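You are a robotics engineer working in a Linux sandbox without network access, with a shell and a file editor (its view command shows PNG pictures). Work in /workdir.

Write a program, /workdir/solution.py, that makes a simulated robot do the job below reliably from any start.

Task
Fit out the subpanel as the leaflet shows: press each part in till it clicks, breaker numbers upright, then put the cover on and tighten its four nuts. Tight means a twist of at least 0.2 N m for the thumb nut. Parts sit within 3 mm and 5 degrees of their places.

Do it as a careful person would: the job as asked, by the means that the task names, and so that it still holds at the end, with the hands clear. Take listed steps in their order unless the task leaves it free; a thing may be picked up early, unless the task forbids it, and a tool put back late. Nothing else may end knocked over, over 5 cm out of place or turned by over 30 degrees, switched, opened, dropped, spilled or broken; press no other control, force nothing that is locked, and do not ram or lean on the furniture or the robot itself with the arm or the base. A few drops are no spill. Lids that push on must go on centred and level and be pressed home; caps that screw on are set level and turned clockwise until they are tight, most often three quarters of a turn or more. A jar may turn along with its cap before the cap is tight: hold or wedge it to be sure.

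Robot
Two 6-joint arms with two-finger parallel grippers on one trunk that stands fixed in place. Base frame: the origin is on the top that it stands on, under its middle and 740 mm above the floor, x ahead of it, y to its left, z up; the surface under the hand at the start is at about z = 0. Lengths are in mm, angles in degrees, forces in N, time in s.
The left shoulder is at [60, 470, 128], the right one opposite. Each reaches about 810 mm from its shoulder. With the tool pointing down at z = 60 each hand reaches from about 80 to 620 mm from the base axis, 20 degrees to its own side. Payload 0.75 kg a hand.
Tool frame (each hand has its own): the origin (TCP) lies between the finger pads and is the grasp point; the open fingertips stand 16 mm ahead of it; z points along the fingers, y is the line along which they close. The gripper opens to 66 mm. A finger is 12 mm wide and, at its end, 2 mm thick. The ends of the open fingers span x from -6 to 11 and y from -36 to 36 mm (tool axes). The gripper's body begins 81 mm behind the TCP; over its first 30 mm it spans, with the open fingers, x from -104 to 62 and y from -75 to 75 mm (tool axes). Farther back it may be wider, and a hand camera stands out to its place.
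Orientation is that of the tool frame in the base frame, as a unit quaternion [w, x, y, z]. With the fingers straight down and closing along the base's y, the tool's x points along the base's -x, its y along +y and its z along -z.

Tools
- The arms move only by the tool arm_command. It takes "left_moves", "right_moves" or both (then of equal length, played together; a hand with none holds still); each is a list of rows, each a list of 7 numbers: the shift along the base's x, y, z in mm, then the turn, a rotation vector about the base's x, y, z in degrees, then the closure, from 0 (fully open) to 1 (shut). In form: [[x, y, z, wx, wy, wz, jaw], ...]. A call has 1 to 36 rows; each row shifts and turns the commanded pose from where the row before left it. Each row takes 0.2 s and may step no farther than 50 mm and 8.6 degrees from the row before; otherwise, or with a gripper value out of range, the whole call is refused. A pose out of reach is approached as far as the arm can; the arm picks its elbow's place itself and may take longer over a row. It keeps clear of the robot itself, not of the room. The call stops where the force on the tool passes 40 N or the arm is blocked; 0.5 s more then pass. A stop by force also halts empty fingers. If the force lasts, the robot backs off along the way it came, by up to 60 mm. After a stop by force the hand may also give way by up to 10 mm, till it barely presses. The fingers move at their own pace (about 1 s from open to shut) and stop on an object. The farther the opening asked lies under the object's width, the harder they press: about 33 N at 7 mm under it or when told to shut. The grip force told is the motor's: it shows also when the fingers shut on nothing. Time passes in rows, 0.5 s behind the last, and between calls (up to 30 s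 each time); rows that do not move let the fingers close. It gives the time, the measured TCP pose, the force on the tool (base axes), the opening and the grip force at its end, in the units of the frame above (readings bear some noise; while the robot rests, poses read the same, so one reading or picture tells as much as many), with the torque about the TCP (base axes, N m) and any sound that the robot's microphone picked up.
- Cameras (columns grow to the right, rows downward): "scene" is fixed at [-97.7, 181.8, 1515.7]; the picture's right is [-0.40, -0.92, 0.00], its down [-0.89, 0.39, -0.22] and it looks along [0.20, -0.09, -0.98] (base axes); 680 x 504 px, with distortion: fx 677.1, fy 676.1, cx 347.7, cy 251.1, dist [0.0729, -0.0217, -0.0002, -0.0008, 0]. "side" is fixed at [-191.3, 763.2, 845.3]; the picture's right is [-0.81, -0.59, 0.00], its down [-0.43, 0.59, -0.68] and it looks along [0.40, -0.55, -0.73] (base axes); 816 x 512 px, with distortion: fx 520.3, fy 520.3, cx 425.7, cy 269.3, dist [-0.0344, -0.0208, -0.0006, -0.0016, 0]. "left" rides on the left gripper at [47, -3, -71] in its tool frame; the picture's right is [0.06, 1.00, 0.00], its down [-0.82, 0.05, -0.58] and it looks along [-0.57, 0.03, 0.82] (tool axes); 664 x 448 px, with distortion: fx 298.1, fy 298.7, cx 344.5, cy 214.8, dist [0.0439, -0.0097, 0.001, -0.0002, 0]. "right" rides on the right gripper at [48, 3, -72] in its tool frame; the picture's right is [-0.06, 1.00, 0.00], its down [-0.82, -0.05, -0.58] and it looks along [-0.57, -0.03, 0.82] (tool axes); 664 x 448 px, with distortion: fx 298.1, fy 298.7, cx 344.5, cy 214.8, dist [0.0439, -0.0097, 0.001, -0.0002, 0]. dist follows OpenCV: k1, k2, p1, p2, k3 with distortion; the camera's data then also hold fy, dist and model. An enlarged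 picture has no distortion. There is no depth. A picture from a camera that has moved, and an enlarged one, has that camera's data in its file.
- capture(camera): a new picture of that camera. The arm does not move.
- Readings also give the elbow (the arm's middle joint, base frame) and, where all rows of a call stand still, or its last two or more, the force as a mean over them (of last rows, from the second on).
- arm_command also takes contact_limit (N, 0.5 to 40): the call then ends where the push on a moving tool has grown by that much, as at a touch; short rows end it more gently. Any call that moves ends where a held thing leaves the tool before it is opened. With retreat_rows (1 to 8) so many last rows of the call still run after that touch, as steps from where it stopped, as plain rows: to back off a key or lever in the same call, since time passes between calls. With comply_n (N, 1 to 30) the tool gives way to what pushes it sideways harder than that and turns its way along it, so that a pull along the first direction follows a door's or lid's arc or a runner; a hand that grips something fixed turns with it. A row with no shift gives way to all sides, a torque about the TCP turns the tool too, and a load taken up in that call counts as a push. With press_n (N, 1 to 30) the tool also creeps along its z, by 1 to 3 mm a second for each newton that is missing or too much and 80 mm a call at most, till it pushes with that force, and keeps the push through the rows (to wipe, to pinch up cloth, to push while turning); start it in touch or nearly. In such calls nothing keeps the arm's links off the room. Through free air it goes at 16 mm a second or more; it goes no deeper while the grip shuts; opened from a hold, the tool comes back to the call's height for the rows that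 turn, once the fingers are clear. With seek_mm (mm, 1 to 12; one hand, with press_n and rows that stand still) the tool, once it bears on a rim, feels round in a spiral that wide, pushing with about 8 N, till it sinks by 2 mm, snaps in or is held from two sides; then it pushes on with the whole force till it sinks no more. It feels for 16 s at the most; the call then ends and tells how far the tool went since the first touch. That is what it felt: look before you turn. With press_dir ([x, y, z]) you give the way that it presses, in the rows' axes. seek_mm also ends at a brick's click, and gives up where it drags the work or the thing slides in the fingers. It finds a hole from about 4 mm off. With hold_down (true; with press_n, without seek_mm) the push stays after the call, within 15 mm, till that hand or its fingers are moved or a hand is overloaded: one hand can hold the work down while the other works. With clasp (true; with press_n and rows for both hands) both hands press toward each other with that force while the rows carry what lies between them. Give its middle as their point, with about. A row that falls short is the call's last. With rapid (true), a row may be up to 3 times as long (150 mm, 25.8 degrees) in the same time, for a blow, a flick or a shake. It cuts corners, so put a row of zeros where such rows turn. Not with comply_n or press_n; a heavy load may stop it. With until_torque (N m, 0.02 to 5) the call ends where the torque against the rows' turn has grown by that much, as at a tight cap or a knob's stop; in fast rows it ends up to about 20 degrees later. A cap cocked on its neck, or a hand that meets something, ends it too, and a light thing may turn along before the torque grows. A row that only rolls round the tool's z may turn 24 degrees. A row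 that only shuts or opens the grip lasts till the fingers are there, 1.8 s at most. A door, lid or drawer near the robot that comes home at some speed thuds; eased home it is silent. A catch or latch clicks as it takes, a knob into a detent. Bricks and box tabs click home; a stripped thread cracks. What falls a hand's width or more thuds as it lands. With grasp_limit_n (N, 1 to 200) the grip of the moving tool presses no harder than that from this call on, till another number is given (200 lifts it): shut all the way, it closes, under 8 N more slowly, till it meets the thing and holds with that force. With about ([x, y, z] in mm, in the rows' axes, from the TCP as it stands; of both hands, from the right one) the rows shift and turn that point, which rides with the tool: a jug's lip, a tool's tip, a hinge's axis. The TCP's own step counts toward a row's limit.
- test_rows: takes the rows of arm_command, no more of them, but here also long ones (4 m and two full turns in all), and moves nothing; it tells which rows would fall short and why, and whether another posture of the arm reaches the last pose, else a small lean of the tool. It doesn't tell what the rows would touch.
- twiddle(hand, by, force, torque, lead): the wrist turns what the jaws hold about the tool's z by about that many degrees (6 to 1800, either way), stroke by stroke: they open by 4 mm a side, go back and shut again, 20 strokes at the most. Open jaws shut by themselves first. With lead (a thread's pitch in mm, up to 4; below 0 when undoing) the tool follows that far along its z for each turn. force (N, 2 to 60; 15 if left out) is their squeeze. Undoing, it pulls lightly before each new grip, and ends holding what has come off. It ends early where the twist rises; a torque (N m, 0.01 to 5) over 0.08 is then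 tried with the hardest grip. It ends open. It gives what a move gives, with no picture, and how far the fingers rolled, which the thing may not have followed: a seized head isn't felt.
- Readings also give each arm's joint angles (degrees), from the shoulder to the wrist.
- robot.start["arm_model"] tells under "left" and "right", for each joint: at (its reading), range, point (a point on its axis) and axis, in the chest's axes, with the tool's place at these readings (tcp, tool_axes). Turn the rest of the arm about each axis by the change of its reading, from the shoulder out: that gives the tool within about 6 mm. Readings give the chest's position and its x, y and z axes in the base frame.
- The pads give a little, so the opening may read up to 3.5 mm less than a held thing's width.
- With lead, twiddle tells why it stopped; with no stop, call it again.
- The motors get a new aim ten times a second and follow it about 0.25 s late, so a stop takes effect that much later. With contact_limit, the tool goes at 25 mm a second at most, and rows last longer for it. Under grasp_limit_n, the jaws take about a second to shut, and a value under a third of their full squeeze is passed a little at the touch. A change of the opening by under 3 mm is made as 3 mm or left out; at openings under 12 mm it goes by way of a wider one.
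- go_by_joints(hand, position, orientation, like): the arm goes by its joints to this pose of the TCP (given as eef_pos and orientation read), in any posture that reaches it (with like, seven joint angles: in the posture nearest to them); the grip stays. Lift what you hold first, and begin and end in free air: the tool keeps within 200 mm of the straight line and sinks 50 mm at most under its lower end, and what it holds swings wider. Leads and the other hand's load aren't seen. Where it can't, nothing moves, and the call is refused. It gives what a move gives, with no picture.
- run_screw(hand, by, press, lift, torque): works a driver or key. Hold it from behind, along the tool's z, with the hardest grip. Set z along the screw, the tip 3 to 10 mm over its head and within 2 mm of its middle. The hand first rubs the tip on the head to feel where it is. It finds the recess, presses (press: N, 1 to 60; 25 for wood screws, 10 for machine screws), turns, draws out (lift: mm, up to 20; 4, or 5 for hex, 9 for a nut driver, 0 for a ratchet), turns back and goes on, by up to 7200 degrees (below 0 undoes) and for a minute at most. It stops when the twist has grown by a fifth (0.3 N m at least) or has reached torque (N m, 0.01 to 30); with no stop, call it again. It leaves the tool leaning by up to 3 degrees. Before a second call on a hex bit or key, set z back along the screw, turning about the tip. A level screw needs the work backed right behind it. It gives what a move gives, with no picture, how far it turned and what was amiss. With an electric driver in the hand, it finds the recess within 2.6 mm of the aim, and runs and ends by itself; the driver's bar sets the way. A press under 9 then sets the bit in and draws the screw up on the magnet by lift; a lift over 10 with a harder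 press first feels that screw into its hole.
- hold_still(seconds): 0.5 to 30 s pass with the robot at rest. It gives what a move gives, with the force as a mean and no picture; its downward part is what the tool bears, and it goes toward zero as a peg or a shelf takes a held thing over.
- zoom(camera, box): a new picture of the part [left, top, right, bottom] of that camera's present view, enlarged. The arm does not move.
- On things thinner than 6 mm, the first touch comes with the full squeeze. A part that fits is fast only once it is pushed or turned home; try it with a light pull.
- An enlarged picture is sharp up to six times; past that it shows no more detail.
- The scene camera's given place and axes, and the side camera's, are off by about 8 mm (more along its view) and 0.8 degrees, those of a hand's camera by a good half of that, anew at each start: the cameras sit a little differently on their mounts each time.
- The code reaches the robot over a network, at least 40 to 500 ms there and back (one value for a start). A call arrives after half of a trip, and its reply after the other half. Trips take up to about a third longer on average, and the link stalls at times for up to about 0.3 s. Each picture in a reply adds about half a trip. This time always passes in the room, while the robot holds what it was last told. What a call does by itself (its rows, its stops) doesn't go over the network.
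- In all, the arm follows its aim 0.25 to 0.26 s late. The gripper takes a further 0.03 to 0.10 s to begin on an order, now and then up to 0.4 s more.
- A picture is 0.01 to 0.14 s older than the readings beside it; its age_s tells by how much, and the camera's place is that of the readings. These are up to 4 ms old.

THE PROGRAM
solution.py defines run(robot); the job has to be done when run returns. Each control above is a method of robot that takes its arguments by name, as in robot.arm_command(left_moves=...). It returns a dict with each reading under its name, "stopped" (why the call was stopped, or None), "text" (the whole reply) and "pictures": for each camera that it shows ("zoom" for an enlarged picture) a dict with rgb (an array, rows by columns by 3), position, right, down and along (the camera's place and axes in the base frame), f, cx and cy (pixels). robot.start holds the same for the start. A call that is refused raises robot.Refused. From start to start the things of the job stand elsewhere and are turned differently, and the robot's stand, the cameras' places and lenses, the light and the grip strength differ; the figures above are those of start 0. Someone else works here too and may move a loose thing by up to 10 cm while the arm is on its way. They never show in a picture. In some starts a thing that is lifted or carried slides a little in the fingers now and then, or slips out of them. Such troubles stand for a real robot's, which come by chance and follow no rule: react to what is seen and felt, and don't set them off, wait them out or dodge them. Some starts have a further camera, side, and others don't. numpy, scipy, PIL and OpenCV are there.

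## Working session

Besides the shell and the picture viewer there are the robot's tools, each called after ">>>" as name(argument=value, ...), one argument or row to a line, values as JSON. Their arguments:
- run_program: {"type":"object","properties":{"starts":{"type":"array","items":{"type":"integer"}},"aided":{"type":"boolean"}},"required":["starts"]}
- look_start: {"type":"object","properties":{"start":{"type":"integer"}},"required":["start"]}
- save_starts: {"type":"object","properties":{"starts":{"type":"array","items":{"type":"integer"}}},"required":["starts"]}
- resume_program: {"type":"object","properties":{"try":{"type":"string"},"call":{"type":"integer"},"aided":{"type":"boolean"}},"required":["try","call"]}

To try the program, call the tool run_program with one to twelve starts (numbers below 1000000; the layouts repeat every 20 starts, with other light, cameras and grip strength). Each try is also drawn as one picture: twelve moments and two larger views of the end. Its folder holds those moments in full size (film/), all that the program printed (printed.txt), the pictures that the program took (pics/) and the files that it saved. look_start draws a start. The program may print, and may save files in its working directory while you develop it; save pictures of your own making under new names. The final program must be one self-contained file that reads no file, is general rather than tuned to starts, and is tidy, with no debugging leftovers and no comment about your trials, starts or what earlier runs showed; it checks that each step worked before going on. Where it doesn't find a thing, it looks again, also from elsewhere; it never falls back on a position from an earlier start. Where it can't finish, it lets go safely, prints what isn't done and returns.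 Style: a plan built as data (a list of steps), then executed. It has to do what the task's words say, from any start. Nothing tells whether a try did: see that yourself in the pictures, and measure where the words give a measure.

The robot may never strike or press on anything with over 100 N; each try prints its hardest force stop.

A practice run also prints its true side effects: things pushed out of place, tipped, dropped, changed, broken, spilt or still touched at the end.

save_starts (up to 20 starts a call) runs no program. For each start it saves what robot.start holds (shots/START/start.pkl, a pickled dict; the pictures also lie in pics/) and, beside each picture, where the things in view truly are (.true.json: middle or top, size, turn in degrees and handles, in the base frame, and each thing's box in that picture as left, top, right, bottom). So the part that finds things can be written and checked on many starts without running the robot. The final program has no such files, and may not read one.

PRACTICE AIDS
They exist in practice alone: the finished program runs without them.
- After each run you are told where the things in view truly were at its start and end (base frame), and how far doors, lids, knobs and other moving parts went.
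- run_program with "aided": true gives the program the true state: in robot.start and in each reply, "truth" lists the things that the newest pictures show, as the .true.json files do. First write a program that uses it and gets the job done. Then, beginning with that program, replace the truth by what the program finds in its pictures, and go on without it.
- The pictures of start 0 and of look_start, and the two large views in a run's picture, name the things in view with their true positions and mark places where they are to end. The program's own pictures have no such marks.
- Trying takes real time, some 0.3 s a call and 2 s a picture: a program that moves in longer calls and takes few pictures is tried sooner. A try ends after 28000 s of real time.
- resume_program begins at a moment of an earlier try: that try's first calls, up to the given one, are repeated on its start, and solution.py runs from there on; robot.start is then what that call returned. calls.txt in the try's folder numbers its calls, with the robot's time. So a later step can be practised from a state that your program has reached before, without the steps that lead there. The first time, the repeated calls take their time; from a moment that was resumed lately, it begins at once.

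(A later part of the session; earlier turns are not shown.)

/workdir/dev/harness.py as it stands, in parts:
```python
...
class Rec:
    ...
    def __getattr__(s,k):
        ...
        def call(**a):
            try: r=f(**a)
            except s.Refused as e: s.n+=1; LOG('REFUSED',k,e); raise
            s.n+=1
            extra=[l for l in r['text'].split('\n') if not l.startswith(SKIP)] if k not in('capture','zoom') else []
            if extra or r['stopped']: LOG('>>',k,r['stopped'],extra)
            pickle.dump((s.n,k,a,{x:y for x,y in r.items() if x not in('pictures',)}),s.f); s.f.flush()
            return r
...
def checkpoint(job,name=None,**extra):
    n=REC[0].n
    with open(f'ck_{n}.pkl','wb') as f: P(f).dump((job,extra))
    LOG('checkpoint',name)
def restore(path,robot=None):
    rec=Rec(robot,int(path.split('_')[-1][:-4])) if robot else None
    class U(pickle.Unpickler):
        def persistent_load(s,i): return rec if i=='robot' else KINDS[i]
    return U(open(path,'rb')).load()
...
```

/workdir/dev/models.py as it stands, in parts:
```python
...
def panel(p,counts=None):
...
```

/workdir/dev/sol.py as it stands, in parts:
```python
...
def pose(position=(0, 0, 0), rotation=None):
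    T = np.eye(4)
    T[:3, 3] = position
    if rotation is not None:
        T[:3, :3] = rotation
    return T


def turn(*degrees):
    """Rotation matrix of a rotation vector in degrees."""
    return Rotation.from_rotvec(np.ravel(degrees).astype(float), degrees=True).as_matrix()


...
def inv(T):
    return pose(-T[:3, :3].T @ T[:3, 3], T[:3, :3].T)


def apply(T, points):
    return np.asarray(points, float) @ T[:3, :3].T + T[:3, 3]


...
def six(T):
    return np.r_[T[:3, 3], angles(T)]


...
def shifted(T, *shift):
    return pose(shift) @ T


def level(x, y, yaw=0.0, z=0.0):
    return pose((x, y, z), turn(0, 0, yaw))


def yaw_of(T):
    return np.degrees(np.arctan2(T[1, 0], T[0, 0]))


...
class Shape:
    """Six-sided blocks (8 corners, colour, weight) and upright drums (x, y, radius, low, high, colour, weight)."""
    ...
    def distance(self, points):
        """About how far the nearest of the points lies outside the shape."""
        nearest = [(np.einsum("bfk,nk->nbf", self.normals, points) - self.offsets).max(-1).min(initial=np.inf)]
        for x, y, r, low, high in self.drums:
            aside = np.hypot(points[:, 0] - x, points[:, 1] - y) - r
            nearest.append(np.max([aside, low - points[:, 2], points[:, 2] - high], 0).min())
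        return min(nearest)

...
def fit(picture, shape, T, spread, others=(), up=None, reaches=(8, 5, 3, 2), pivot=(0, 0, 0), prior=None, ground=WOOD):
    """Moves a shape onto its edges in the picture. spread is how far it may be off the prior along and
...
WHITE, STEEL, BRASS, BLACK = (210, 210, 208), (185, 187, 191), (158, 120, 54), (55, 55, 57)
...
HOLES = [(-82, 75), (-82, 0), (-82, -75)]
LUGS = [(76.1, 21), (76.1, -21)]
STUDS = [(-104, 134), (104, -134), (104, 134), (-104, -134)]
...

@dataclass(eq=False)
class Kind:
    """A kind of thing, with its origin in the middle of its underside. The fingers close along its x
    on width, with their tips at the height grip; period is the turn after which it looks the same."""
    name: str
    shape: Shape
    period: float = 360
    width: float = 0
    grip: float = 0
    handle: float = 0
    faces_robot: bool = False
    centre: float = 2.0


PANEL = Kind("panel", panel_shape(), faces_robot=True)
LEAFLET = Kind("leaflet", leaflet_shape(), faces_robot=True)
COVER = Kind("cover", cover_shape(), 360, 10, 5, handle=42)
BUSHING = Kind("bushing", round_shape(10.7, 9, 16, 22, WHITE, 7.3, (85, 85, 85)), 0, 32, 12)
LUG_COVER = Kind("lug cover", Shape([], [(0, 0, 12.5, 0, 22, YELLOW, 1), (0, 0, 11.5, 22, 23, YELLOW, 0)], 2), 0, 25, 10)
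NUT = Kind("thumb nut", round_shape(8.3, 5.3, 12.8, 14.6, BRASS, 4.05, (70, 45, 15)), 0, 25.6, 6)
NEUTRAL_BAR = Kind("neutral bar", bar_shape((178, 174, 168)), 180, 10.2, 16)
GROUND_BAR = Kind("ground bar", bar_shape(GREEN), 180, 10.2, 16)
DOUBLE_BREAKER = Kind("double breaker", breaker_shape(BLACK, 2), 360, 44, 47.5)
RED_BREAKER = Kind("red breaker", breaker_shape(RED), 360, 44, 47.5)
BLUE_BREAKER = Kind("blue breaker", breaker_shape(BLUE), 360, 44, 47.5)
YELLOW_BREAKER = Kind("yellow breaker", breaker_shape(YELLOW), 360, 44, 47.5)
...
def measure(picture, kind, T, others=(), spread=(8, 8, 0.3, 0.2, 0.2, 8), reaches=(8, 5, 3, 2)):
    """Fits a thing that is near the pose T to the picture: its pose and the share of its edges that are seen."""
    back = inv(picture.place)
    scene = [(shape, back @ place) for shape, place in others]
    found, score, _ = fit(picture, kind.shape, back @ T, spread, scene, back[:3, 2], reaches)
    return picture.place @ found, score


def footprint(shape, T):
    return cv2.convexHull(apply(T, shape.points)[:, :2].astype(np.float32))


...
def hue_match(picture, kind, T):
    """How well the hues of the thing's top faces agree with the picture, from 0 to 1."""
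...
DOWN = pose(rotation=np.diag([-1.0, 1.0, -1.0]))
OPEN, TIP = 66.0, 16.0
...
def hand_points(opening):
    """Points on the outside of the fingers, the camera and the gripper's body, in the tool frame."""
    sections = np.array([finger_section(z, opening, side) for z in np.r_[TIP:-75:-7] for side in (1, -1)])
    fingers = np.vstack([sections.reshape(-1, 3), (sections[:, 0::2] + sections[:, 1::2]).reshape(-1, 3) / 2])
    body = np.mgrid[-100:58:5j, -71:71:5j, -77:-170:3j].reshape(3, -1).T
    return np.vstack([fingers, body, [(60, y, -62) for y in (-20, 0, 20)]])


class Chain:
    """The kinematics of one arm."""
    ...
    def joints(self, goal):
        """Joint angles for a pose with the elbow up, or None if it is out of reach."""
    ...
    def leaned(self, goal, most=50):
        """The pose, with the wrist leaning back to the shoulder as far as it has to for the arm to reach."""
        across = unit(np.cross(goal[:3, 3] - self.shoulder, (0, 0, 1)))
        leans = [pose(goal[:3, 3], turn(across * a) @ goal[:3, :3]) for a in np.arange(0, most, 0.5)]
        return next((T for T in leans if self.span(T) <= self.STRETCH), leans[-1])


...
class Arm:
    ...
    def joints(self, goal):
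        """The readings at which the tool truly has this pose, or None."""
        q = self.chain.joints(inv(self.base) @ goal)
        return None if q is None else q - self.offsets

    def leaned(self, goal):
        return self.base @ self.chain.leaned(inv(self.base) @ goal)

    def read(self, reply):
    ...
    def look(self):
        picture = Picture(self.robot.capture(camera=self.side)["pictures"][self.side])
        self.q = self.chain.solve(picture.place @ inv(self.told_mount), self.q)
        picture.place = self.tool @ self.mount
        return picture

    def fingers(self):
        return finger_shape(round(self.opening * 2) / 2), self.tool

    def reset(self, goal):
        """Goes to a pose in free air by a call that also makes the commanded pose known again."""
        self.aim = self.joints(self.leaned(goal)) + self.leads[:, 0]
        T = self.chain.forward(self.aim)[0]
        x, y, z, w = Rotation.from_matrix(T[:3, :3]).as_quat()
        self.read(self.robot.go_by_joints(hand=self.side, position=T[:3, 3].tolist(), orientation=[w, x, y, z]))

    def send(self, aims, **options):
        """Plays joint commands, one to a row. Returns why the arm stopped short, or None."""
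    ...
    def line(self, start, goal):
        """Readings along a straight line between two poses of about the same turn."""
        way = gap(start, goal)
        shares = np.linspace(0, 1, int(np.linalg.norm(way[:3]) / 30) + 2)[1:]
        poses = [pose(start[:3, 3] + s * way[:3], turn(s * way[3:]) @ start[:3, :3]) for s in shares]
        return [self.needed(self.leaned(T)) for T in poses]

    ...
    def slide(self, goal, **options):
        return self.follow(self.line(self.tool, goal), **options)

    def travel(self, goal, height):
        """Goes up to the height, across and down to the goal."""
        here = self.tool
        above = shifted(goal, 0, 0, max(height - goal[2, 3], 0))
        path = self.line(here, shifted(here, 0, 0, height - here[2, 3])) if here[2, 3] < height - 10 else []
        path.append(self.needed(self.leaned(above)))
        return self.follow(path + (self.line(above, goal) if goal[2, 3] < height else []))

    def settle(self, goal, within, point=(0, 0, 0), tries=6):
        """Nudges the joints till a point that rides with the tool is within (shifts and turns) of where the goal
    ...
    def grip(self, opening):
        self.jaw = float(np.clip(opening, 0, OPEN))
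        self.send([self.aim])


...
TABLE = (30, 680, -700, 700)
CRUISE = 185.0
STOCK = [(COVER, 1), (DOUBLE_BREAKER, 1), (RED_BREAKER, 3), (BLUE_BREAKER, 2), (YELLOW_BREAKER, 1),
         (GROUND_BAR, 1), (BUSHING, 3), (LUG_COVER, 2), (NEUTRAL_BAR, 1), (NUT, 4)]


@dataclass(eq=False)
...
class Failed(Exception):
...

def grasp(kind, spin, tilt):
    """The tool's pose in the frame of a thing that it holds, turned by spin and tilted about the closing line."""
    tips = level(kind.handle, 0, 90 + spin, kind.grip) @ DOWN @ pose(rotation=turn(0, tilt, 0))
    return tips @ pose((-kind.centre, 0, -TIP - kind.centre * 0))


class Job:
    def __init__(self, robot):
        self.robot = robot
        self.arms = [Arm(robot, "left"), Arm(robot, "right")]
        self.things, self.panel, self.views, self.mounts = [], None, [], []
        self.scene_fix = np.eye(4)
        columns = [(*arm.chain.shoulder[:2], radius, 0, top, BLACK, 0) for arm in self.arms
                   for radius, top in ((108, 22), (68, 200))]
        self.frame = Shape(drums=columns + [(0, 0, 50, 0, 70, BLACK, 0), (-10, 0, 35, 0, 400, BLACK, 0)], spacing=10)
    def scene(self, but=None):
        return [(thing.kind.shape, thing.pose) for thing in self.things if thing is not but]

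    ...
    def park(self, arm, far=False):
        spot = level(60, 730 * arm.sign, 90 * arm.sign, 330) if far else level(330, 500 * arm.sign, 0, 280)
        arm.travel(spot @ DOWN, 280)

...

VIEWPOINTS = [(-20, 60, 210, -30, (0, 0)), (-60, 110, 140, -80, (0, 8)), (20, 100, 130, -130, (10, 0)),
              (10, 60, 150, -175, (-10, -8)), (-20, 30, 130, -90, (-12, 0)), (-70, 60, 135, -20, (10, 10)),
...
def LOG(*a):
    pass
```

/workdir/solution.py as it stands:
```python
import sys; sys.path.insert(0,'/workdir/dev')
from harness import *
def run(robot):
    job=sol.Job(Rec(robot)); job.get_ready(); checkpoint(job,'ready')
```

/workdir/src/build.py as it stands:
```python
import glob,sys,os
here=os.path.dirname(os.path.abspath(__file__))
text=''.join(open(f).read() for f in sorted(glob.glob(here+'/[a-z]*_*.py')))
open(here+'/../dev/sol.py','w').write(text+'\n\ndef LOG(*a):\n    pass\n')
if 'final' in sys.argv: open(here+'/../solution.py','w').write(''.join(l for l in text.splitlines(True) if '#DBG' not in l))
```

```bash
cd /workdir; cat runs/012_start0/log.txt | cut -c1-260; grep -v view runs/012_start1/log.txt | cut -c1-260
```

```text
#2 >> arm_command None ["left joints allow a turn about the tool's z of: [170.0, -170.0]"]
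#3 >> arm_command None ["left joints allow a turn about the tool's z of: [170.0, -170.0]"]
#5 >> arm_command None ["right joints allow a turn about the tool's z of: [170.0, -170.0]"]
#6 >> arm_command None ["right joints allow a turn about the tool's z of: [170.0, -170.0]"]
#16 >> arm_command None ["left joints allow a turn about the tool's z of: [160.0, -180.0]"]
#17 fingers left 0.92 [ 3.65 -3.3  -0.53  0.21  0.41 -0.31]
#18 >> arm_command None ["right joints allow a turn about the tool's z of: [180.0, -160.0]"]
#19 fingers right 0.81 [ 0.82 -4.14 -2.21  0.05 -0.29 -0.05]
#20 >> arm_command None ["left joints allow a turn about the tool's z of: [200.0, -150.0]"]
#21 view left 0.89 [294.68 103.22  -1.6    1.27  -1.84  -1.66]
#21 calib [281.36  94.68  -1.54] [[ 0.   -0.08 -0.05  2.18  0.14  0.03 -0.    0.   -0.01  0.03 -0.03 -0.02  0.    0.    0.02 -0.01  0.01 -0.  ]
 [ 0.    0.    0.    0.   -0.    0.   -0.    0.   -0.    0.   -0.    0.   -0.    0.   -0.    0.    0.    0.  ]] [0.02]
#22 >> arm_command None ["left joints allow a turn about the tool's z of: [150.0, -190.0]"]
#23 view left 0.84 [281.24  94.66  -0.43   0.01   0.09  -1.47]
#24 >> arm_command None ["left joints allow a turn about the tool's z of: [90.0, -250.0]"]
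#25 view left 0.76 [283.45  96.14   0.43  -0.01  -0.3   -1.36]
#26 >> arm_command None ["left joints allow a turn about the tool's z of: [50.0, -300.0]"]
#27 view left 0.81 [282.91  94.28   0.64  -0.34   0.05  -1.52]
#28 >> arm_command None ["left joints allow a turn about the tool's z of: [130.0, -210.0]"]
#29 view left 0.81 [283.24  94.66   0.1   -0.24  -0.16  -1.4 ]
#30 >> arm_command None ["left joints allow a turn about the tool's z of: [210.0, -130.0]"]
#31 view left 0.9 [281.21  94.07  -0.76   0.01   0.41  -1.44]
#32 >> arm_command None ["left joints allow a turn about the tool's z of: [270.0, -80.0]"]
#33 view left 0.83 [281.83  95.    -0.65   0.1    0.37  -1.49]
#33 calib [284.75  96.48  -0.55] [[ 0.   -0.08 -0.01  1.71  0.24  0.94  0.26  0.06  0.47 -0.09 -0.07 -0.21 -0.    0.    0.1  -0.25  0.28 -0.  ]
 [-0.   -0.   -0.    0.    0.   -0.   -0.    0.    0.    0.    0.   -0.   -0.    0.   -0.    0.    0.    0.  ]] [0.99 1.27 1.28 1.04 1.21 0.97 0.82]
#34 >> arm_command None ["left joints allow a turn about the tool's z of: [160.0, -180.0]"]
#35 >> arm_command None ["right joints allow a turn about the tool's z of: [130.0, -210.0]"]
#36 view right 0.82 [284.8  104.94   1.97   0.69   0.48   1.35]
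#36 calib [289.93  99.7    0.25] [[-0.79 -0.08 -0.01  1.7   0.24  0.94  0.26  0.06  0.47 -0.09 -0.07 -0.21  0.02  0.04  0.1  -0.25  0.27  0.  ]
 [-0.02  0.03  0.18 -0.78  0.28  0.83 -0.02 -0.03 -0.01 -0.02 -0.02  0.02 -0.02 -0.04 -0.04 -0.   -0.   -0.  ]] [0.99 1.27 1.26 1.04 1.21 0.97 0.82 0.04]
#37 >> arm_command None ["right joints allow a turn about the tool's z of: [180.0, -160.0]"]
#38 view right 0.84 [290.18  99.6   -0.72   0.12  -0.25   0.31]
#39 >> arm_command None ["right joints allow a turn about the tool's z of: [240.0, -100.0]"]
#40 view right 0.68 [291.21  98.95  -0.27  -0.17  -0.14   0.25]
#41 >> arm_command None ["right joints allow a turn about the tool's z of: [280.0, -60.0]"]
#42 view right 0.66 [291.93 100.42  -0.32   0.08  -0.25   0.26]
#43 >> arm_command None ["right joints allow a turn about the tool's z of: [200.0, -150.0]"]
#44 view right 0.82 [291.31  99.67  -0.43   0.08  -0.28   0.32]
#45 >> arm_command None ["right joints allow a turn about the tool's z of: [120.0, -220.0]"]
#46 view right 0.88 [289.7  100.16  -0.73   0.31   0.12   0.32]
#47 >> arm_command None ["right joints allow a turn about the tool's z of: [70.0, -270.0]"]
#48 view right 0.83 [290.29  99.91  -0.42   0.24  -0.13   0.39]
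#48 calib [288.3   99.35  -0.02] [[-0.56 -0.11  0.03  1.69  0.23  0.91  0.28 -0.01  0.51 -0.09 -0.07 -0.21  0.02  0.46  0.17 -0.26  0.28  0.  ]
 [ 0.23  0.01  0.07 -0.83  0.58  1.57  0.42  0.29 -0.12 -0.19  0.02 -0.15 -0.02 -0.46 -0.28  0.01  0.14  0.  ]] [1.03 1.41 1.16 1.11 1.27 0.9  0.83 1.85 4.03 1.96 1.62 1.67 1.7  0.63]
#49 >> arm_command None ["right joints allow a turn about the tool's z of: [180.0, -160.0]"]
#49 align 0.77 [-6.78  0.78 10.03  0.27  0.07 -0.23]
#49 stock cover [(np.float64(0.83), [295.7, 489.1, 0.3])]
#49 stock double breaker [(np.float64(0.72), [316.4, -277.5, 1.7])]
#49 stock red breaker [(np.float64(0.84), [92.8, -225.9, 33.8]), (np.float64(0.83), [207.5, -271.3, 19.3]), (np.float64(0.8), [194.0, -182.4, -30.0])]
#49 stock blue breaker [(np.float64(0.88), [328.9, -182.6, -9.8]), (np.float64(0.82), [280.4, -114.4, -0.4])]
#49 stock yellow breaker [(np.float64(0.71), [152.6, -110.1, 6.5])]
#49 stock ground bar [(np.float64(0.44), [292.9, -378.6, 61.9])]
#49 stock bushing [(np.float64(0.95), [500.7, -80.4, 0.5]), (np.float64(0.94), [358.8, -99.9, -0.0]), (np.float64(0.93), [442.4, -204.0, 0.0])]
#49 stock lug cover [(np.float64(0.83), [495.2, -261.6, 0.1]), (np.float64(0.81), [438.3, -294.2, -4.3])]
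#49 stock neutral bar [(np.float64(0.76), [177.9, -375.2, 109.7])]
#49 stock thumb nut [(np.float64(0.89), [457.5, 330.5, 1.7]), (np.float64(0.83), [455.0, 471.3, 5.7]), (np.float64(0.79), [464.5, 426.0, -1.6]), (np.float64(0.78), [545.7, 525.9, -3.6])]
#49 checkpoint ready
#2 >> arm_command None ["left joints allow a turn about the tool's z of: [170.0, -170.0]"]
#3 >> arm_command None ["left joints allow a turn about the tool's z of: [170.0, -170.0]"]
#5 >> arm_command None ["right joints allow a turn about the tool's z of: [170.0, -170.0]"]
#6 >> arm_command None ["right joints allow a turn about the tool's z of: [170.0, -170.0]"]
#16 >> arm_command None ["left joints allow a turn about the tool's z of: [160.0, -180.0]"]
#17 fingers left 0.85 [ 2.93 -0.14  2.8  -0.39  0.47  0.23]
#18 >> arm_command None ["right joints allow a turn about the tool's z of: [180.0, -160.0]"]
#19 fingers right 0.91 [ 2.36  2.32 -0.97 -0.33 -0.14 -0.43]
#20 >> arm_command None ["left joints allow a turn about the tool's z of: [210.0, -140.0]"]
#21 calib [ 348.27 -143.19    1.36] [[ 0.    0.14  0.04 -2.8  -0.15 -1.71  0.   -0.01  0.01 -0.04  0.01  0.05  0.    0.   -0.02  0.01 -0.01 -0.  ]
 [ 0.   -0.    0.   -0.   -0.   -0.   -0.    0.   -0.   -0.    0.   -0.   -0.    0.   -0.    0.    0.   -0.  ]] [0.04]
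#22 >> arm_command None ["left joints allow a turn about the tool's z of: [160.0, -180.0]"]
#24 >> arm_command None ["left joints allow a turn about the tool's z of: [100.0, -240.0]"]
#26 >> arm_command None ["left joints allow a turn about the tool's z of: [60.0, -280.0]"]
#28 >> arm_command None ["left joints allow a turn about the tool's z of: [140.0, -200.0]"]
#30 >> arm_command None ["left joints allow a turn about the tool's z of: [220.0, -120.0]"]
#32 >> arm_command None ["left joints allow a turn about the tool's z of: [280.0, -70.0]"]
#33 calib [ 349.78 -142.01    0.89] [[ 0.    0.01  0.24 -3.13 -0.14 -2.26  0.28 -0.29  0.34 -0.02 -0.1  -0.15 -0.   -0.   -0.1  -0.06  0.09 -0.  ]
 [ 0.   -0.    0.   -0.   -0.   -0.    0.    0.   -0.   -0.    0.   -0.   -0.    0.    0.    0.    0.   -0.  ]] [2.46 5.79 1.56 2.23 1.43 3.36 2.33]
#34 >> arm_command None ["left joints allow a turn about the tool's z of: [170.0, -180.0]"]
#35 >> arm_command None ["right joints allow a turn about the tool's z of: [160.0, -180.0]"]
#36 calib [ 338.7  -147.12   -0.13] [[ 1.03  0.01  0.24 -3.13 -0.14 -2.26  0.28 -0.29  0.34 -0.02 -0.1  -0.15 -0.04 -0.01 -0.11 -0.05  0.09 -0.  ]
 [-0.58  0.12 -0.18  1.82  0.31  2.05 -0.01  0.04  0.    0.06  0.01  0.05  0.04  0.01  0.06  0.01  0.02 -0.  ]] [2.46 5.78 1.56 2.22 1.44 3.36 2.34 0.08]
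#37 >> arm_command None ["right joints allow a turn about the tool's z of: [210.0, -140.0]"]
#39 >> arm_command None ["right joints allow a turn about the tool's z of: [270.0, -80.0]"]
#41 >> arm_command None ["right joints allow a turn about the tool's z of: [310.0, -40.0]"]
#43 >> arm_command None ["right joints allow a turn about the tool's z of: [220.0, -120.0]"]
#45 >> arm_command None ["right joints allow a turn about the tool's z of: [140.0, -200.0]"]
#47 >> arm_command None ["right joints allow a turn about the tool's z of: [90.0, -250.0]"]
#48 calib [ 338.7  -148.16   -0.12] [[ 1.04  0.14  0.06 -3.13 -0.09 -2.23  0.26 -0.26  0.35 -0.02 -0.1  -0.14 -0.05 -0.66  0.23 -0.05  0.08 -0.  ]
 [-0.62 -0.03  0.56  1.68 -0.17  2.05  0.08  1.21 -0.61  0.13 -0.   -0.01  0.05  0.66  1.2   0.18  0.02 -0.  ]] [2.42 5.91 1.77 2.25 1.36 3.46 2.42 0.98 1.35 1.54 1.11 1.64 0.93 0.31]
#49 >> arm_command None ["right joints allow a turn about the tool's z of: [180.0, -160.0]"]
#49 align 0.77 [ 3.63 14.92 -7.02  0.79  0.11  0.18]
#49 stock cover [(np.float64(0.89), [261.9, 231.7, -23.5])]
#49 stock double breaker [(np.float64(0.82), [358.9, -514.9, -11.3])]
#49 stock red breaker [(np.float64(0.9), [229.5, -536.4, 6.3]), (np.float64(0.84), [230.3, -462.8, 9.4]), (np.float64(0.76), [273.1, -414.8, -0.6])]
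#49 stock blue breaker [(np.float64(0.91), [382.7, -427.2, -7.4]), (np.float64(0.91), [344.5, -364.5, 2.6])]
#49 stock yellow breaker [(np.float64(0.89), [193.4, -362.5, 10.3])]
#49 stock ground bar [(np.float64(0.65), [344.0, -613.3, 66.7])]
#49 stock bushing [(np.float64(0.94), [503.7, -478.9, 0.0]), (np.float64(0.93), [503.5, -326.8, 2.0]), (np.float64(0.91), [506.2, -382.1, -2.6])]
#49 stock lug cover [(np.float64(0.81), [552.2, -595.6, 5.6]), (np.float64(0.76), [552.7, -538.7, -0.0])]
#49 stock neutral bar [(np.float64(0.48), [246.2, -609.5, 54.9])]
#49 stock thumb nut [(np.float64(0.86), [463.4, 175.6, 7.7]), (np.float64(0.84), [519.3, 18.9, 4.9]), (np.float64(0.79), [465.1, 271.4, 6.3]), (np.float64(0.72), [536.6, 191.2, -5.8])]
#49 checkpoint ready
```

```bash
cd /workdir/src; python - <<'EOF'
s=open('e_job.py').read()
a=s.index('def grasp('); b=s.index('class Job:')
s=s[:a]+'''@dataclass
class Option:
    """A way to hold a thing that has the given pose: grasp is the tool's pose in the thing's frame."""
    cost: float
    pose: np.ndarray
    grasp: np.ndarray

    @property
    def tool(self):
        return self.pose @ self.grasp


def grasp(kind, spin, tilt):
    """The tool's pose in the frame of a thing that it holds, turned by spin and tilted about the closing line."""
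    height = kind.grip + 4 * np.cos(np.radians(tilt)) + 6 * abs(np.sin(np.radians(tilt)))
    pads = level(kind.handle, 0, 90 + spin, height) @ DOWN @ pose(rotation=turn(0, tilt, 0))
    return pads @ pose((-kind.centre, 0, 4 - TIP))


'''+s[b:]
a=s.index('VIEWPOINTS = ['); vp=s[a:]; s=s[:a].rstrip()+'\n'
s=s.replace('\n\n@dataclass(eq=False)\nclass Thing:','\n'+vp.rstrip()+'\n\n\n@dataclass(eq=False)\nclass Thing:',1).replace('(NUT, 4)]\n\nVIEW','(NUT, 4)]\nVIEW')
s+='''
    # -------- choosing holds

    def room(self, tool, opening, but):
        """How far the hand stays from everything but that thing."""
        points = apply(tool, hand_points(round(opening)))
        near = [(shape, T) for shape, T in [*self.scene(but), (self.frame, np.eye(4))]
                if len(shape.colours) > 5 or shape is LEAFLET.shape or np.linalg.norm(T[:2, 3] - tool[:2, 3]) < 200]
        return min(points[:, 2].min() + 6, *(shape.distance(apply(inv(T), points)) for shape, T in near))

    def options(self, arm, thing, place, tilt, slack):
        """The best hold with this tilt on the thing at that place, for each grasp that it can't lose by symmetry."""
        kind, best = thing.kind, {}
        for spin in np.arange(0, 360, 180 if kind.period else 15):
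            key = spin if kind.period == 360 else 0
            option = Option(0, place @ level(0, 0, spin - key), grasp(kind, key, tilt))
            span = arm.chain.span(option.tool)
            room = self.room(option.tool, kind.width + slack, thing) if span < Chain.STRETCH else 0
            option.cost = max(12 - room, 0) + 0.1 * max(span - 570, 0)
            if room > 1.5 and option.cost < best.get(key, Option(np.inf, 0, 0)).cost:
                q = arm.joints(option.tool)
                if q is not None:
                    option.cost += (q[5] / 120) ** 2
                    best[key] = min(option, best.get(key, option), key=lambda choice: choice.cost)
        return best

    def carry(self, arm, thing, start, end, tilt):
        """The best pair of holds (at start, at end) with which this arm can carry the thing, or None."""
        ends = self.options(arm, thing, end, tilt, 8)
        starts = self.options(arm, thing, start, tilt, 16) if ends else {}
        pairs = [(starts[key], ends[key]) for key in starts if key in ends]
        return min(pairs, key=lambda pair: pair[0].cost + pair[1].cost, default=None)

    def free_spots(self, thing, arms):
        """Places on the table, clear of everything else, that these arms reach best."""
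        outlines = [footprint(*other) for other in self.scene(thing)]
        outlines += [footprint(Shape(drums=[(*drum, BLACK, 0)]), np.eye(4)) for drum in self.frame.drums]
        spots = []
        for x, y in np.mgrid[80:500:15, -560:560:15].reshape(2, -1).T:
            span = max(np.hypot(*(arm.chain.shoulder[:2] - (x, y))) for arm in arms)
            for yaw in (0, 90) if span < 640 and thing.kind.period else (0,) if span < 640 else ():
                corners = footprint(thing.kind.shape, level(x, y, yaw))[:, 0]
                room = -max(cv2.pointPolygonTest(outline, (float(a), float(b)), True)
                            for outline in outlines for a, b in [*corners[::len(corners) // 5 + 1], (x, y)])
                if room > 18:
                    spots.append((max(span, 450) + 2 * max(50 - room, 0) + 0.1 * yaw, level(x, y, yaw)))
        return [T for _, T in sorted(spots, key=lambda spot: spot[0])]

    def route(self, thing, goal):
        """The next carry on the thing's way to its goal: arm, hold at the start, hold at the end, is that the goal."""
        for size in TILTS:
            finishes = [(arm, tilt) for arm in self.arms for tilt in {size, -size} if self.options(arm, thing, goal, tilt, 8)]
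            direct = [(arm, *pair, True) for arm, tilt in finishes if (pair := self.carry(arm, thing, thing.pose, goal, tilt))]
            if direct:
                return min(direct, key=lambda hop: hop[1].cost + hop[2].cost)
            for first in TILTS if finishes and thing.kind is not COVER else ():
                starts = [(arm, tilt) for arm in self.arms for tilt in {first, -first}
                          if self.options(arm, thing, thing.pose, tilt, 16)]
                for arm, tilt in starts:
                    for last, last_tilt in finishes:
                        for spot in self.free_spots(thing, (arm, last))[:40:4]:
                            pair = self.carry(arm, thing, thing.pose, spot, tilt)
                            if pair and self.carry(last, thing, spot, goal, last_tilt):
                                return arm, *pair, False
        raise Failed(f"no way to carry the {thing.kind.name}")

    # -------- picking and putting down

    def use(self, arm):
        for other in self.arms:
            if other is not arm and other.sign * other.tool[1, 3] < 400:
                self.park(other)

    def spot(self, arm, thing):
        """Measures a thing on the table with the hand's camera. Returns whether it is where it was thought to be."""
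        picture, kind = arm.look(), thing.kind
        others = [*self.scene(thing), arm.fingers()]
        T, score = measure(picture, kind, thing.pose, others, (8, 8, 0.7, 0.3, 0.3, 8), (18, 12, 8, 5, 3, 2))
        LOG("spot", kind.name, score, hue_match(picture, kind, T), six(inv(thing.pose) @ T))  #DBG
        if score < 0.45:
            return False
        thing.pose = level(T[0, 3], T[1, 3], yaw_of(T) if kind.period else yaw_of(thing.pose))
        return True

    def pick(self, arm, thing, hold):
        kind = thing.kind
        self.use(arm)
        arm.jaw = OPEN
        thing.pose = hold.pose
        arm.travel(arm.leaned(shifted(hold.tool, 0, 0, max(60, 115 - hold.tool[2, 3]))), CRUISE)
        if not self.spot(arm, thing):
            return None
        goal = thing.pose @ hold.grasp
        arm.jaw = min(kind.width + 16, OPEN)
        arm.slide(shifted(goal, 0, 0, 22))
        arm.settle(shifted(goal, 0, 0, 22), (2, 2, 4, 2, 2, 2), (0, 0, TIP), 3)
        arm.slide(goal, speed=15)
        arm.settle(goal, (1.5, 1.5, 1.5, 2, 2, 2), (0, 0, TIP), 3)
        held = inv(arm.tool) @ thing.pose
        arm.grip(0)
        LOG("gripped", kind.name, arm.opening, six(inv(goal) @ arm.tool))  #DBG
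        held[1, 3] = inv(hold.grasp)[1, 3]
        arm.slide(shifted(arm.tool, 0, 0, 40), speed=20)
        return self.check_hold(arm, thing, held)

    def check_hold(self, arm, thing, held):
        """Measures how the thing sits in the fingers: its pose in the tool's frame, or None if it is gone."""
        kind, picture = thing.kind, arm.look()
        back = inv(picture.place)
        others = [(shape, back @ T) for shape, T in [*self.scene(thing), arm.fingers()]]
        T, score, cov = fit(picture, kind.shape, back @ arm.tool @ held, (0.7, 3, 3, 6, 2, 2 if kind.period else 0.01), others,
                            back[:3, 2], (14, 10, 6, 4, 3, 2), (kind.handle, 0, kind.grip + 4))
        now = inv(arm.tool) @ picture.place @ T
        LOG("hold", kind.name, score, six(inv(held) @ now), six(now), np.sqrt(np.diag(cov)))  #DBG
        return now

    def put_down(self, arm, thing, held, place):
        goal = place @ inv(held)
        arm.travel(shifted(goal, 0, 0, 20), CRUISE)
        arm.settle(shifted(goal, 0, 0, 20), (3, 3, 3, 2, 2, 3), held[:3, 3], 2)
        arm.slide(shifted(goal, 0, 0, -1.5), speed=10)
        LOG("put", six(arm.tool @ held))  #DBG
        T = arm.tool @ held
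        thing.pose = level(T[0, 3], T[1, 3], yaw_of(T))
        arm.grip(thing.kind.width + 12)
        arm.slide(shifted(arm.tool, 0, 0, 50), speed=25)
'''
s=s.replace('CRUISE = 185.0\n','CRUISE = 185.0\nTILTS = (0, 8, 16, 24, 34, 45)\n')
open('e_job.py','w').write(s)
EOF
python build.py; cd ../dev; sed -i "s/if not l.startswith(SKIP)\]/if not l.startswith(SKIP) and 'joints allow' not in l]/" harness.py
cat > t_route.py <<'EOF'
from harness import *
from sol import *
import time
SEATS=[(BUSHING,level(x,y,0,5)) for x,y in HOLES]+[(NEUTRAL_BAR,level(76.2,86.1,0,14)),(GROUND_BAR,level(76.2,-86.1,0,14))]+[(LUG_COVER,level(x,y,0,14)) for x,y in LUGS]+[(DOUBLE_BREAKER,level(-5,79.5,0,19.5))]+[(k,level(-5,(1.5-i)*26.5,0,19.5)) for i,k in enumerate([RED_BREAKER,BLUE_BREAKER,YELLOW_BREAKER,RED_BREAKER,RED_BREAKER,BLUE_BREAKER])]+[(COVER,level(0,0,0,67.5))]+[(NUT,level(x,y,0,69.5)) for x,y in STUDS]
if __name__=='__main__':
  for f in sys.argv[1:]:
    job,_=restore(f)
    for kind,S in SEATS:
        th=[t for t in job.things if t.kind is kind and not t.fitted][0]; goal=job.panel.pose@S; t0=time.time(); line=kind.name
        for k in range(3):
            arm,a,b,fin=job.route(th,goal)
            line+=f' | {arm.side} tilt {np.degrees(np.arccos(-a.tool[2,2])):.0f} cost {a.cost:.1f} {b.cost:.1f} yaw {yaw_of(a.tool@DOWN):.0f}>{yaw_of(b.tool@DOWN):.0f} to {b.pose[:2,3].round()}'
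            th.pose=b.pose
            if fin: th.fitted=True; break
        print(line,round(time.time()-t0,1))
EOF
python t_route.py ../runs/012_start{0,1,5}/ck_49.pkl
```

```text
bushing | right tilt 0 cost 3.0 0.0 yaw 106>90 to [110.  -5.] | left tilt 0 cost 0.0 9.2 yaw -90>-15 to [206. 174.] 1.5
bushing | right tilt 0 cost 4.5 12.2 yaw 60>-15 to [206.  99.] 0.5
bushing | right tilt 0 cost 0.0 9.2 yaw 30>15 to [206.  24.] 0.6
neutral bar | right tilt 0 cost 0.0 0.0 yaw 20>90 to [110.  -5.] | left tilt 0 cost 0.0 0.7 yaw -90>-90 to [365. 185.] 0.7
ground bar | right tilt 0 cost 0.2 2.0 yaw -28>90 to [364.  13.] 0.1
lug cover | right tilt nan cost 0.0 0.0 yaw 30>75 to [110.  -5.] | left tilt 0 cost 0.0 3.4 yaw -90>-15 to [364. 120.] 1.6
lug cover | right tilt 0 cost 0.0 0.0 yaw 26>75 to [110.  -5.] | left tilt 0 cost 0.0 5.6 yaw -90>-0 to [364.  78.] 1.3
double breaker | right tilt 0 cost 1.1 0.5 yaw -88>-0 to [110.  -5.] | left tilt 0 cost 0.5 0.1 yaw -0>-90 to [283. 179.] 0.6
red breaker | right tilt 0 cost 1.3 0.5 yaw -56>-0 to [110.  -5.] | left tilt 0 cost 0.5 7.0 yaw -0>-90 to [283. 139.] 0.6
blue breaker | right tilt nan cost 1.5 0.5 yaw -100>-0 to [110.  -5.] | left tilt 0 cost 0.5 7.0 yaw -0>-90 to [283. 113.] 0.6
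yellow breaker | right tilt 0 cost 1.7 0.5 yaw -84>-0 to [110.  -5.] | left tilt 0 cost 0.5 7.0 yaw -0>-90 to [283.  86.] 0.6
red breaker | right tilt 0 cost 0.2 8.7 yaw 109>90 to [283.  60.] 0.1
red breaker | right tilt 0 cost 0.0 6.4 yaw 60>90 to [283.  33.] 0.1
blue breaker | right tilt nan cost 0.1 6.0 yaw 90>90 to [283.   7.] 0.1
cover | left tilt 0 cost 1.6 5.1 yaw -90>-90 to [288.  99.] 0.0
thumb nut | left tilt 0 cost 0.0 6.0 yaw -13>-60 to [184. 233.] 0.5
thumb nut | left tilt 0 cost 0.1 0.0 yaw -39>-90 to [110.  -5.] | right tilt 0 cost 0.0 6.3 yaw 90>45 to [392. -35.] 1.7
thumb nut | left tilt 0 cost 0.0 6.0 yaw -2>-30 to [392. 233.] 0.4
thumb nut | left tilt nan cost 0.0 6.0 yaw 11>-75 to [184. -35.] 0.7
bushing | right tilt 0 cost 0.0 9.2 yaw 0>15 to [257. -73.] 0.5
bushing | right tilt 0 cost 0.2 9.1 yaw -43>15 to [ 257. -148.] 0.3
bushing | right tilt nan cost 0.0 9.1 yaw 12>15 to [ 257. -223.] 0.3
neutral bar | right tilt 0 cost 0.0 0.6 yaw -35>90 to [415. -62.] 0.0
ground bar | right tilt 0 cost 0.0 0.7 yaw -23>90 to [ 415. -234.] 0.0
lug cover | right tilt 0 cost 0.0 3.4 yaw -9>15 to [ 415. -127.] 0.3
lug cover | right tilt 0 cost 0.0 5.5 yaw -15>-0 to [ 415. -169.] 0.3
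double breaker | right tilt 0 cost 0.5 0.1 yaw 79>90 to [334. -69.] 0.0
red breaker | right tilt 0 cost 1.0 6.1 yaw 96>90 to [ 334. -108.] 0.0
blue breaker | right tilt 0 cost 0.4 6.1 yaw 83>90 to [ 334. -135.] 0.0
yellow breaker | right tilt 0 cost 0.3 6.1 yaw 100>90 to [ 334. -161.] 0.0
red breaker | right tilt 0 cost 0.7 6.1 yaw 99>90 to [ 334. -188.] 0.0
red breaker | right tilt 0 cost 0.4 6.1 yaw 89>90 to [ 334. -214.] 0.0
blue breaker | right tilt 0 cost 0.4 6.2 yaw 93>90 to [ 334. -241.] 0.0
cover | right tilt 45 cost 2.3 6.1 yaw 66>90 to [ 339. -148.] 0.4
thumb nut | left tilt 0 cost 0.0 6.0 yaw -37>-75 to [235. -14.] 0.8
thumb nut | left tilt 16 cost 4.1 0.0 yaw 125>-90 to [125.  -5.] | right tilt 0 cost 0.0 6.0 yaw 75>30 to [ 442. -282.] 1.5
thumb nut | left tilt 0 cost 0.0 0.0 yaw -24>-90 to [125.  -5.] | right tilt 8 cost 0.1 8.1 yaw 75>45 to [443. -14.] 1.4
thumb nut | left tilt 0 cost 0.0 0.0 yaw -36>-90 to [125.  -5.] | right tilt 0 cost 0.0 6.0 yaw 75>45 to [ 234. -282.] 1.8
bushing | right tilt 0 cost 0.1 0.1 yaw 75>120 to [95. 55.] | left tilt 0 cost 0.0 9.1 yaw -60>-15 to [259. 176.] 1.2
bushing | right tilt 0 cost 0.8 0.1 yaw 150>120 to [95. 55.] | left tilt 0 cost 0.0 9.2 yaw -60>-15 to [259. 101.] 1.2
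bushing | right tilt 0 cost 0.3 9.2 yaw -30>15 to [259.  26.] 0.5
neutral bar | right tilt 0 cost 0.0 0.5 yaw 30>-0 to [140.  55.] | left tilt 0 cost 0.4 0.7 yaw -0>-90 to [417. 187.] 0.6
ground bar | right tilt 0 cost 0.1 0.5 yaw -19>-0 to [140.  55.] | left tilt 0 cost 0.4 2.8 yaw -0>-90 to [417.  15.] 0.6
lug cover | right tilt 0 cost 0.2 0.0 yaw 75>90 to [140.  55.] | left tilt 0 cost 0.0 3.4 yaw -75>-15 to [417. 122.] 1.5
lug cover | right tilt nan cost 0.0 0.0 yaw 15>90 to [140.  55.] | left tilt 0 cost 0.0 5.6 yaw -75>-0 to [417.  80.] 1.5
double breaker | right tilt 0 cost 0.1 0.0 yaw 82>90 to [125.  70.] | left tilt 0 cost 0.0 0.1 yaw -90>-90 to [336. 181.] 0.6
red breaker | right tilt 0 cost 0.1 0.0 yaw 92>90 to [125.  55.] | left tilt 0 cost 0.0 7.0 yaw -90>-90 to [336. 141.] 0.6
blue breaker | right tilt 0 cost 0.1 0.0 yaw 91>90 to [125.  55.] | left tilt 0 cost 0.0 7.0 yaw -90>-90 to [336. 114.] 0.6
yellow breaker | left tilt nan cost 0.0 7.0 yaw -100>-90 to [336.  88.] 0.0
red breaker | left tilt 0 cost 1.9 7.0 yaw -110>-90 to [336.  61.] 0.0
red breaker | right tilt 0 cost 1.3 10.9 yaw -86>-90 to [336.  35.] 0.1
blue breaker | right tilt 0 cost 0.2 6.5 yaw 105>90 to [336.   8.] 0.1
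cover | left tilt 0 cost 1.5 5.1 yaw -85>-90 to [341. 101.] 0.0
thumb nut | left tilt 0 cost 0.0 6.0 yaw 5>-60 to [237. 235.] 0.5
thumb nut | left tilt 0 cost 0.0 0.0 yaw -20>-75 to [125.  -5.] | right tilt 8 cost 0.1 6.9 yaw 90>45 to [444. -33.] 1.5
thumb nut | left tilt 0 cost 0.0 6.0 yaw -11>-30 to [445. 235.] 0.5
thumb nut | left tilt 0 cost 0.0 6.0 yaw 3>-75 to [236. -33.] 0.8/workdir/dev/t_route.py:12: RuntimeWarning: invalid value encountered in arccos
  line+=f' | {arm.side} tilt {np.degrees(np.arccos(-a.tool[2,2])):.0f} cost {a.cost:.1f} {b.cost:.1f} yaw {yaw_of(a.tool@DOWN):.0f}>{yaw_of(b.tool@DOWN):.0f} to {b.pose[:2,3].round()}'
```

```bash
cd /workdir/src; python - <<'EOF'
s=open('e_job.py').read()
s=s.replace('''                if q is not None:
                    option.cost += (q[5] / 120) ** 2
''','''                if q is not None:
                    above = self.room(shifted(option.tool, 0, 0, 9), kind.width + slack, thing)
                    option.cost += (q[5] / 120) ** 2 + max(12 - above, 0)
''').replace("option.cost = max(12 - room, 0) + 0.1","option.cost = 0.3 * max(12 - room, 0) + 0.1")
open('e_job.py','w').write(s)
EOF
python build.py; cat > ../solution.py <<'EOF'
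import sys; sys.path.insert(0,'/workdir/dev')
from harness import *
from sol import *
from harness import LOG
from t_route import SEATS
ENTRY={'bushing':9,'neutral bar':4,'ground bar':4,'lug cover':16}
def run(robot):
    job,_=restore('/workdir/runs/012_start1/ck_49.pkl',robot)
    for i in (0,3,5,7):
        kind,S=SEATS[i]; goal=job.panel.pose@S
        th=[t for t in job.things if t.kind is kind and not t.fitted][0]
        arm,a,b,fin=job.route(th,goal)
        held=job.pick(arm,th,a); goal=b.pose; e=ENTRY.get(kind.name,8)
        arm.travel(shifted(goal@inv(held),0,0,e+12),CRUISE)
        held=job.check_hold(arm,th,held)
        arm.settle(shifted(goal@inv(held),0,0,e+3),(.6,.6,1.5,1,1,.7),held[:3,3],8)
        checkpoint(job,kind.name,held=held,goal=goal,side=arm.side,th=th)
        def rep(tag): LOG(tag,six(inv(goal)@arm.tool@held),arm.reply[arm.side+'_force'],arm.opening)
        rep('hover')
        for f in (8,18,30):
            arm.send([arm.aim]*8,press_n=f); rep(f'press {f}')
        job.check_hold(arm,th,held)
        arm.grip(kind.width+8); rep('open')
        arm.aim=arm.q+arm.leads[:,0]
        arm.slide(shifted(arm.tool,0,0,70),speed=25); rep('up')
        arm.reset(shifted(arm.tool,0,0,20)); arm.grip(66)
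        th.pose=goal; th.fitted=True; pic=arm.look()
        T,sc=measure(pic,kind,goal,[*job.scene(th),arm.fingers()],(3,3,3,3,3,3)); LOG('after',sc,six(inv(goal)@T))
EOF
```

```text
(no output)
```

>>> resume_program(
  try="012_start1",
  call=49,
)

```text
start 1: the program ran to its end; ended at 214 s after 93 calls; force stops 0; side effects: none; picture: runs/013_start1/film.png
truly, at the start (base frame, mm): panel cover middle [262.0, 230.0, 13.0], turned -113.0 degrees; cable bushing middle [505.0, -328.0, 11.0], turned -85.0 degrees; cable bushing middle [508.0, -384.0, 11.0], turned -105.0 degrees; cable bushing middle [506.0, -480.0, 11.0], turned -95.0 degrees; neutral bar middle [254.0, -615.0, 13.0], turned -35.0 degrees; ground bar middle [346.0, -613.0, 13.0], turned -23.0 degrees; lug cover middle [554.0, -539.0, 12.0], turned -82.0 degrees; lug cover middle [554.0, -597.0, 12.0], turned -119.0 degrees; double breaker middle [360.0, -515.0, 35.0], turned -101.0 degrees; red breaker middle [231.0, -538.0, 35.0], turned -85.0 degrees; blue breaker middle [384.0, -428.0, 35.0], turned -97.0 degrees; yellow breaker middle [195.0, -364.0, 35.0], turned -80.0 degrees; red breaker middle [232.0, -465.0, 35.0], turned -81.0 degrees; red breaker middle [275.0, -416.0, 35.0], turned -91.0 degrees; blue breaker middle [346.0, -366.0, 35.0], turned -87.0 degrees; thumb nut middle [521.0, 18.0, 8.0], turned -65.0 degrees
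truly, at the end (base frame, mm): panel cover middle [262.0, 230.0, 13.0], turned -113.0 degrees; cable bushing middle [505.0, -328.0, 11.0], turned -85.0 degrees; cable bushing middle [508.0, -384.0, 11.0], turned -105.0 degrees; cable bushing middle [258.0, -75.0, 16.0], turned -99.0 degrees; neutral bar middle [416.0, -64.0, 27.0], turned 90.0 degrees; ground bar middle [346.0, -613.0, 13.0], turned -23.0 degrees; lug cover middle [554.0, -539.0, 12.0], turned -82.0 degrees; lug cover middle [418.0, -129.0, 36.0], turned -94.0 degrees; double breaker middle [334.0, -63.0, 61.0], turned -90.0 degrees; red breaker middle [231.0, -538.0, 35.0], turned -85.0 degrees; blue breaker middle [384.0, -428.0, 35.0], turned -97.0 degrees; yellow breaker middle [195.0, -364.0, 35.0], turned -80.0 degrees; red breaker middle [232.0, -465.0, 35.0], turned -81.0 degrees; red breaker middle [275.0, -416.0, 35.0], turned -91.0 degrees; blue breaker middle [346.0, -366.0, 35.0], turned -87.0 degrees; thumb nut middle [521.0, 18.0, 8.0], turned -65.0 degrees
```

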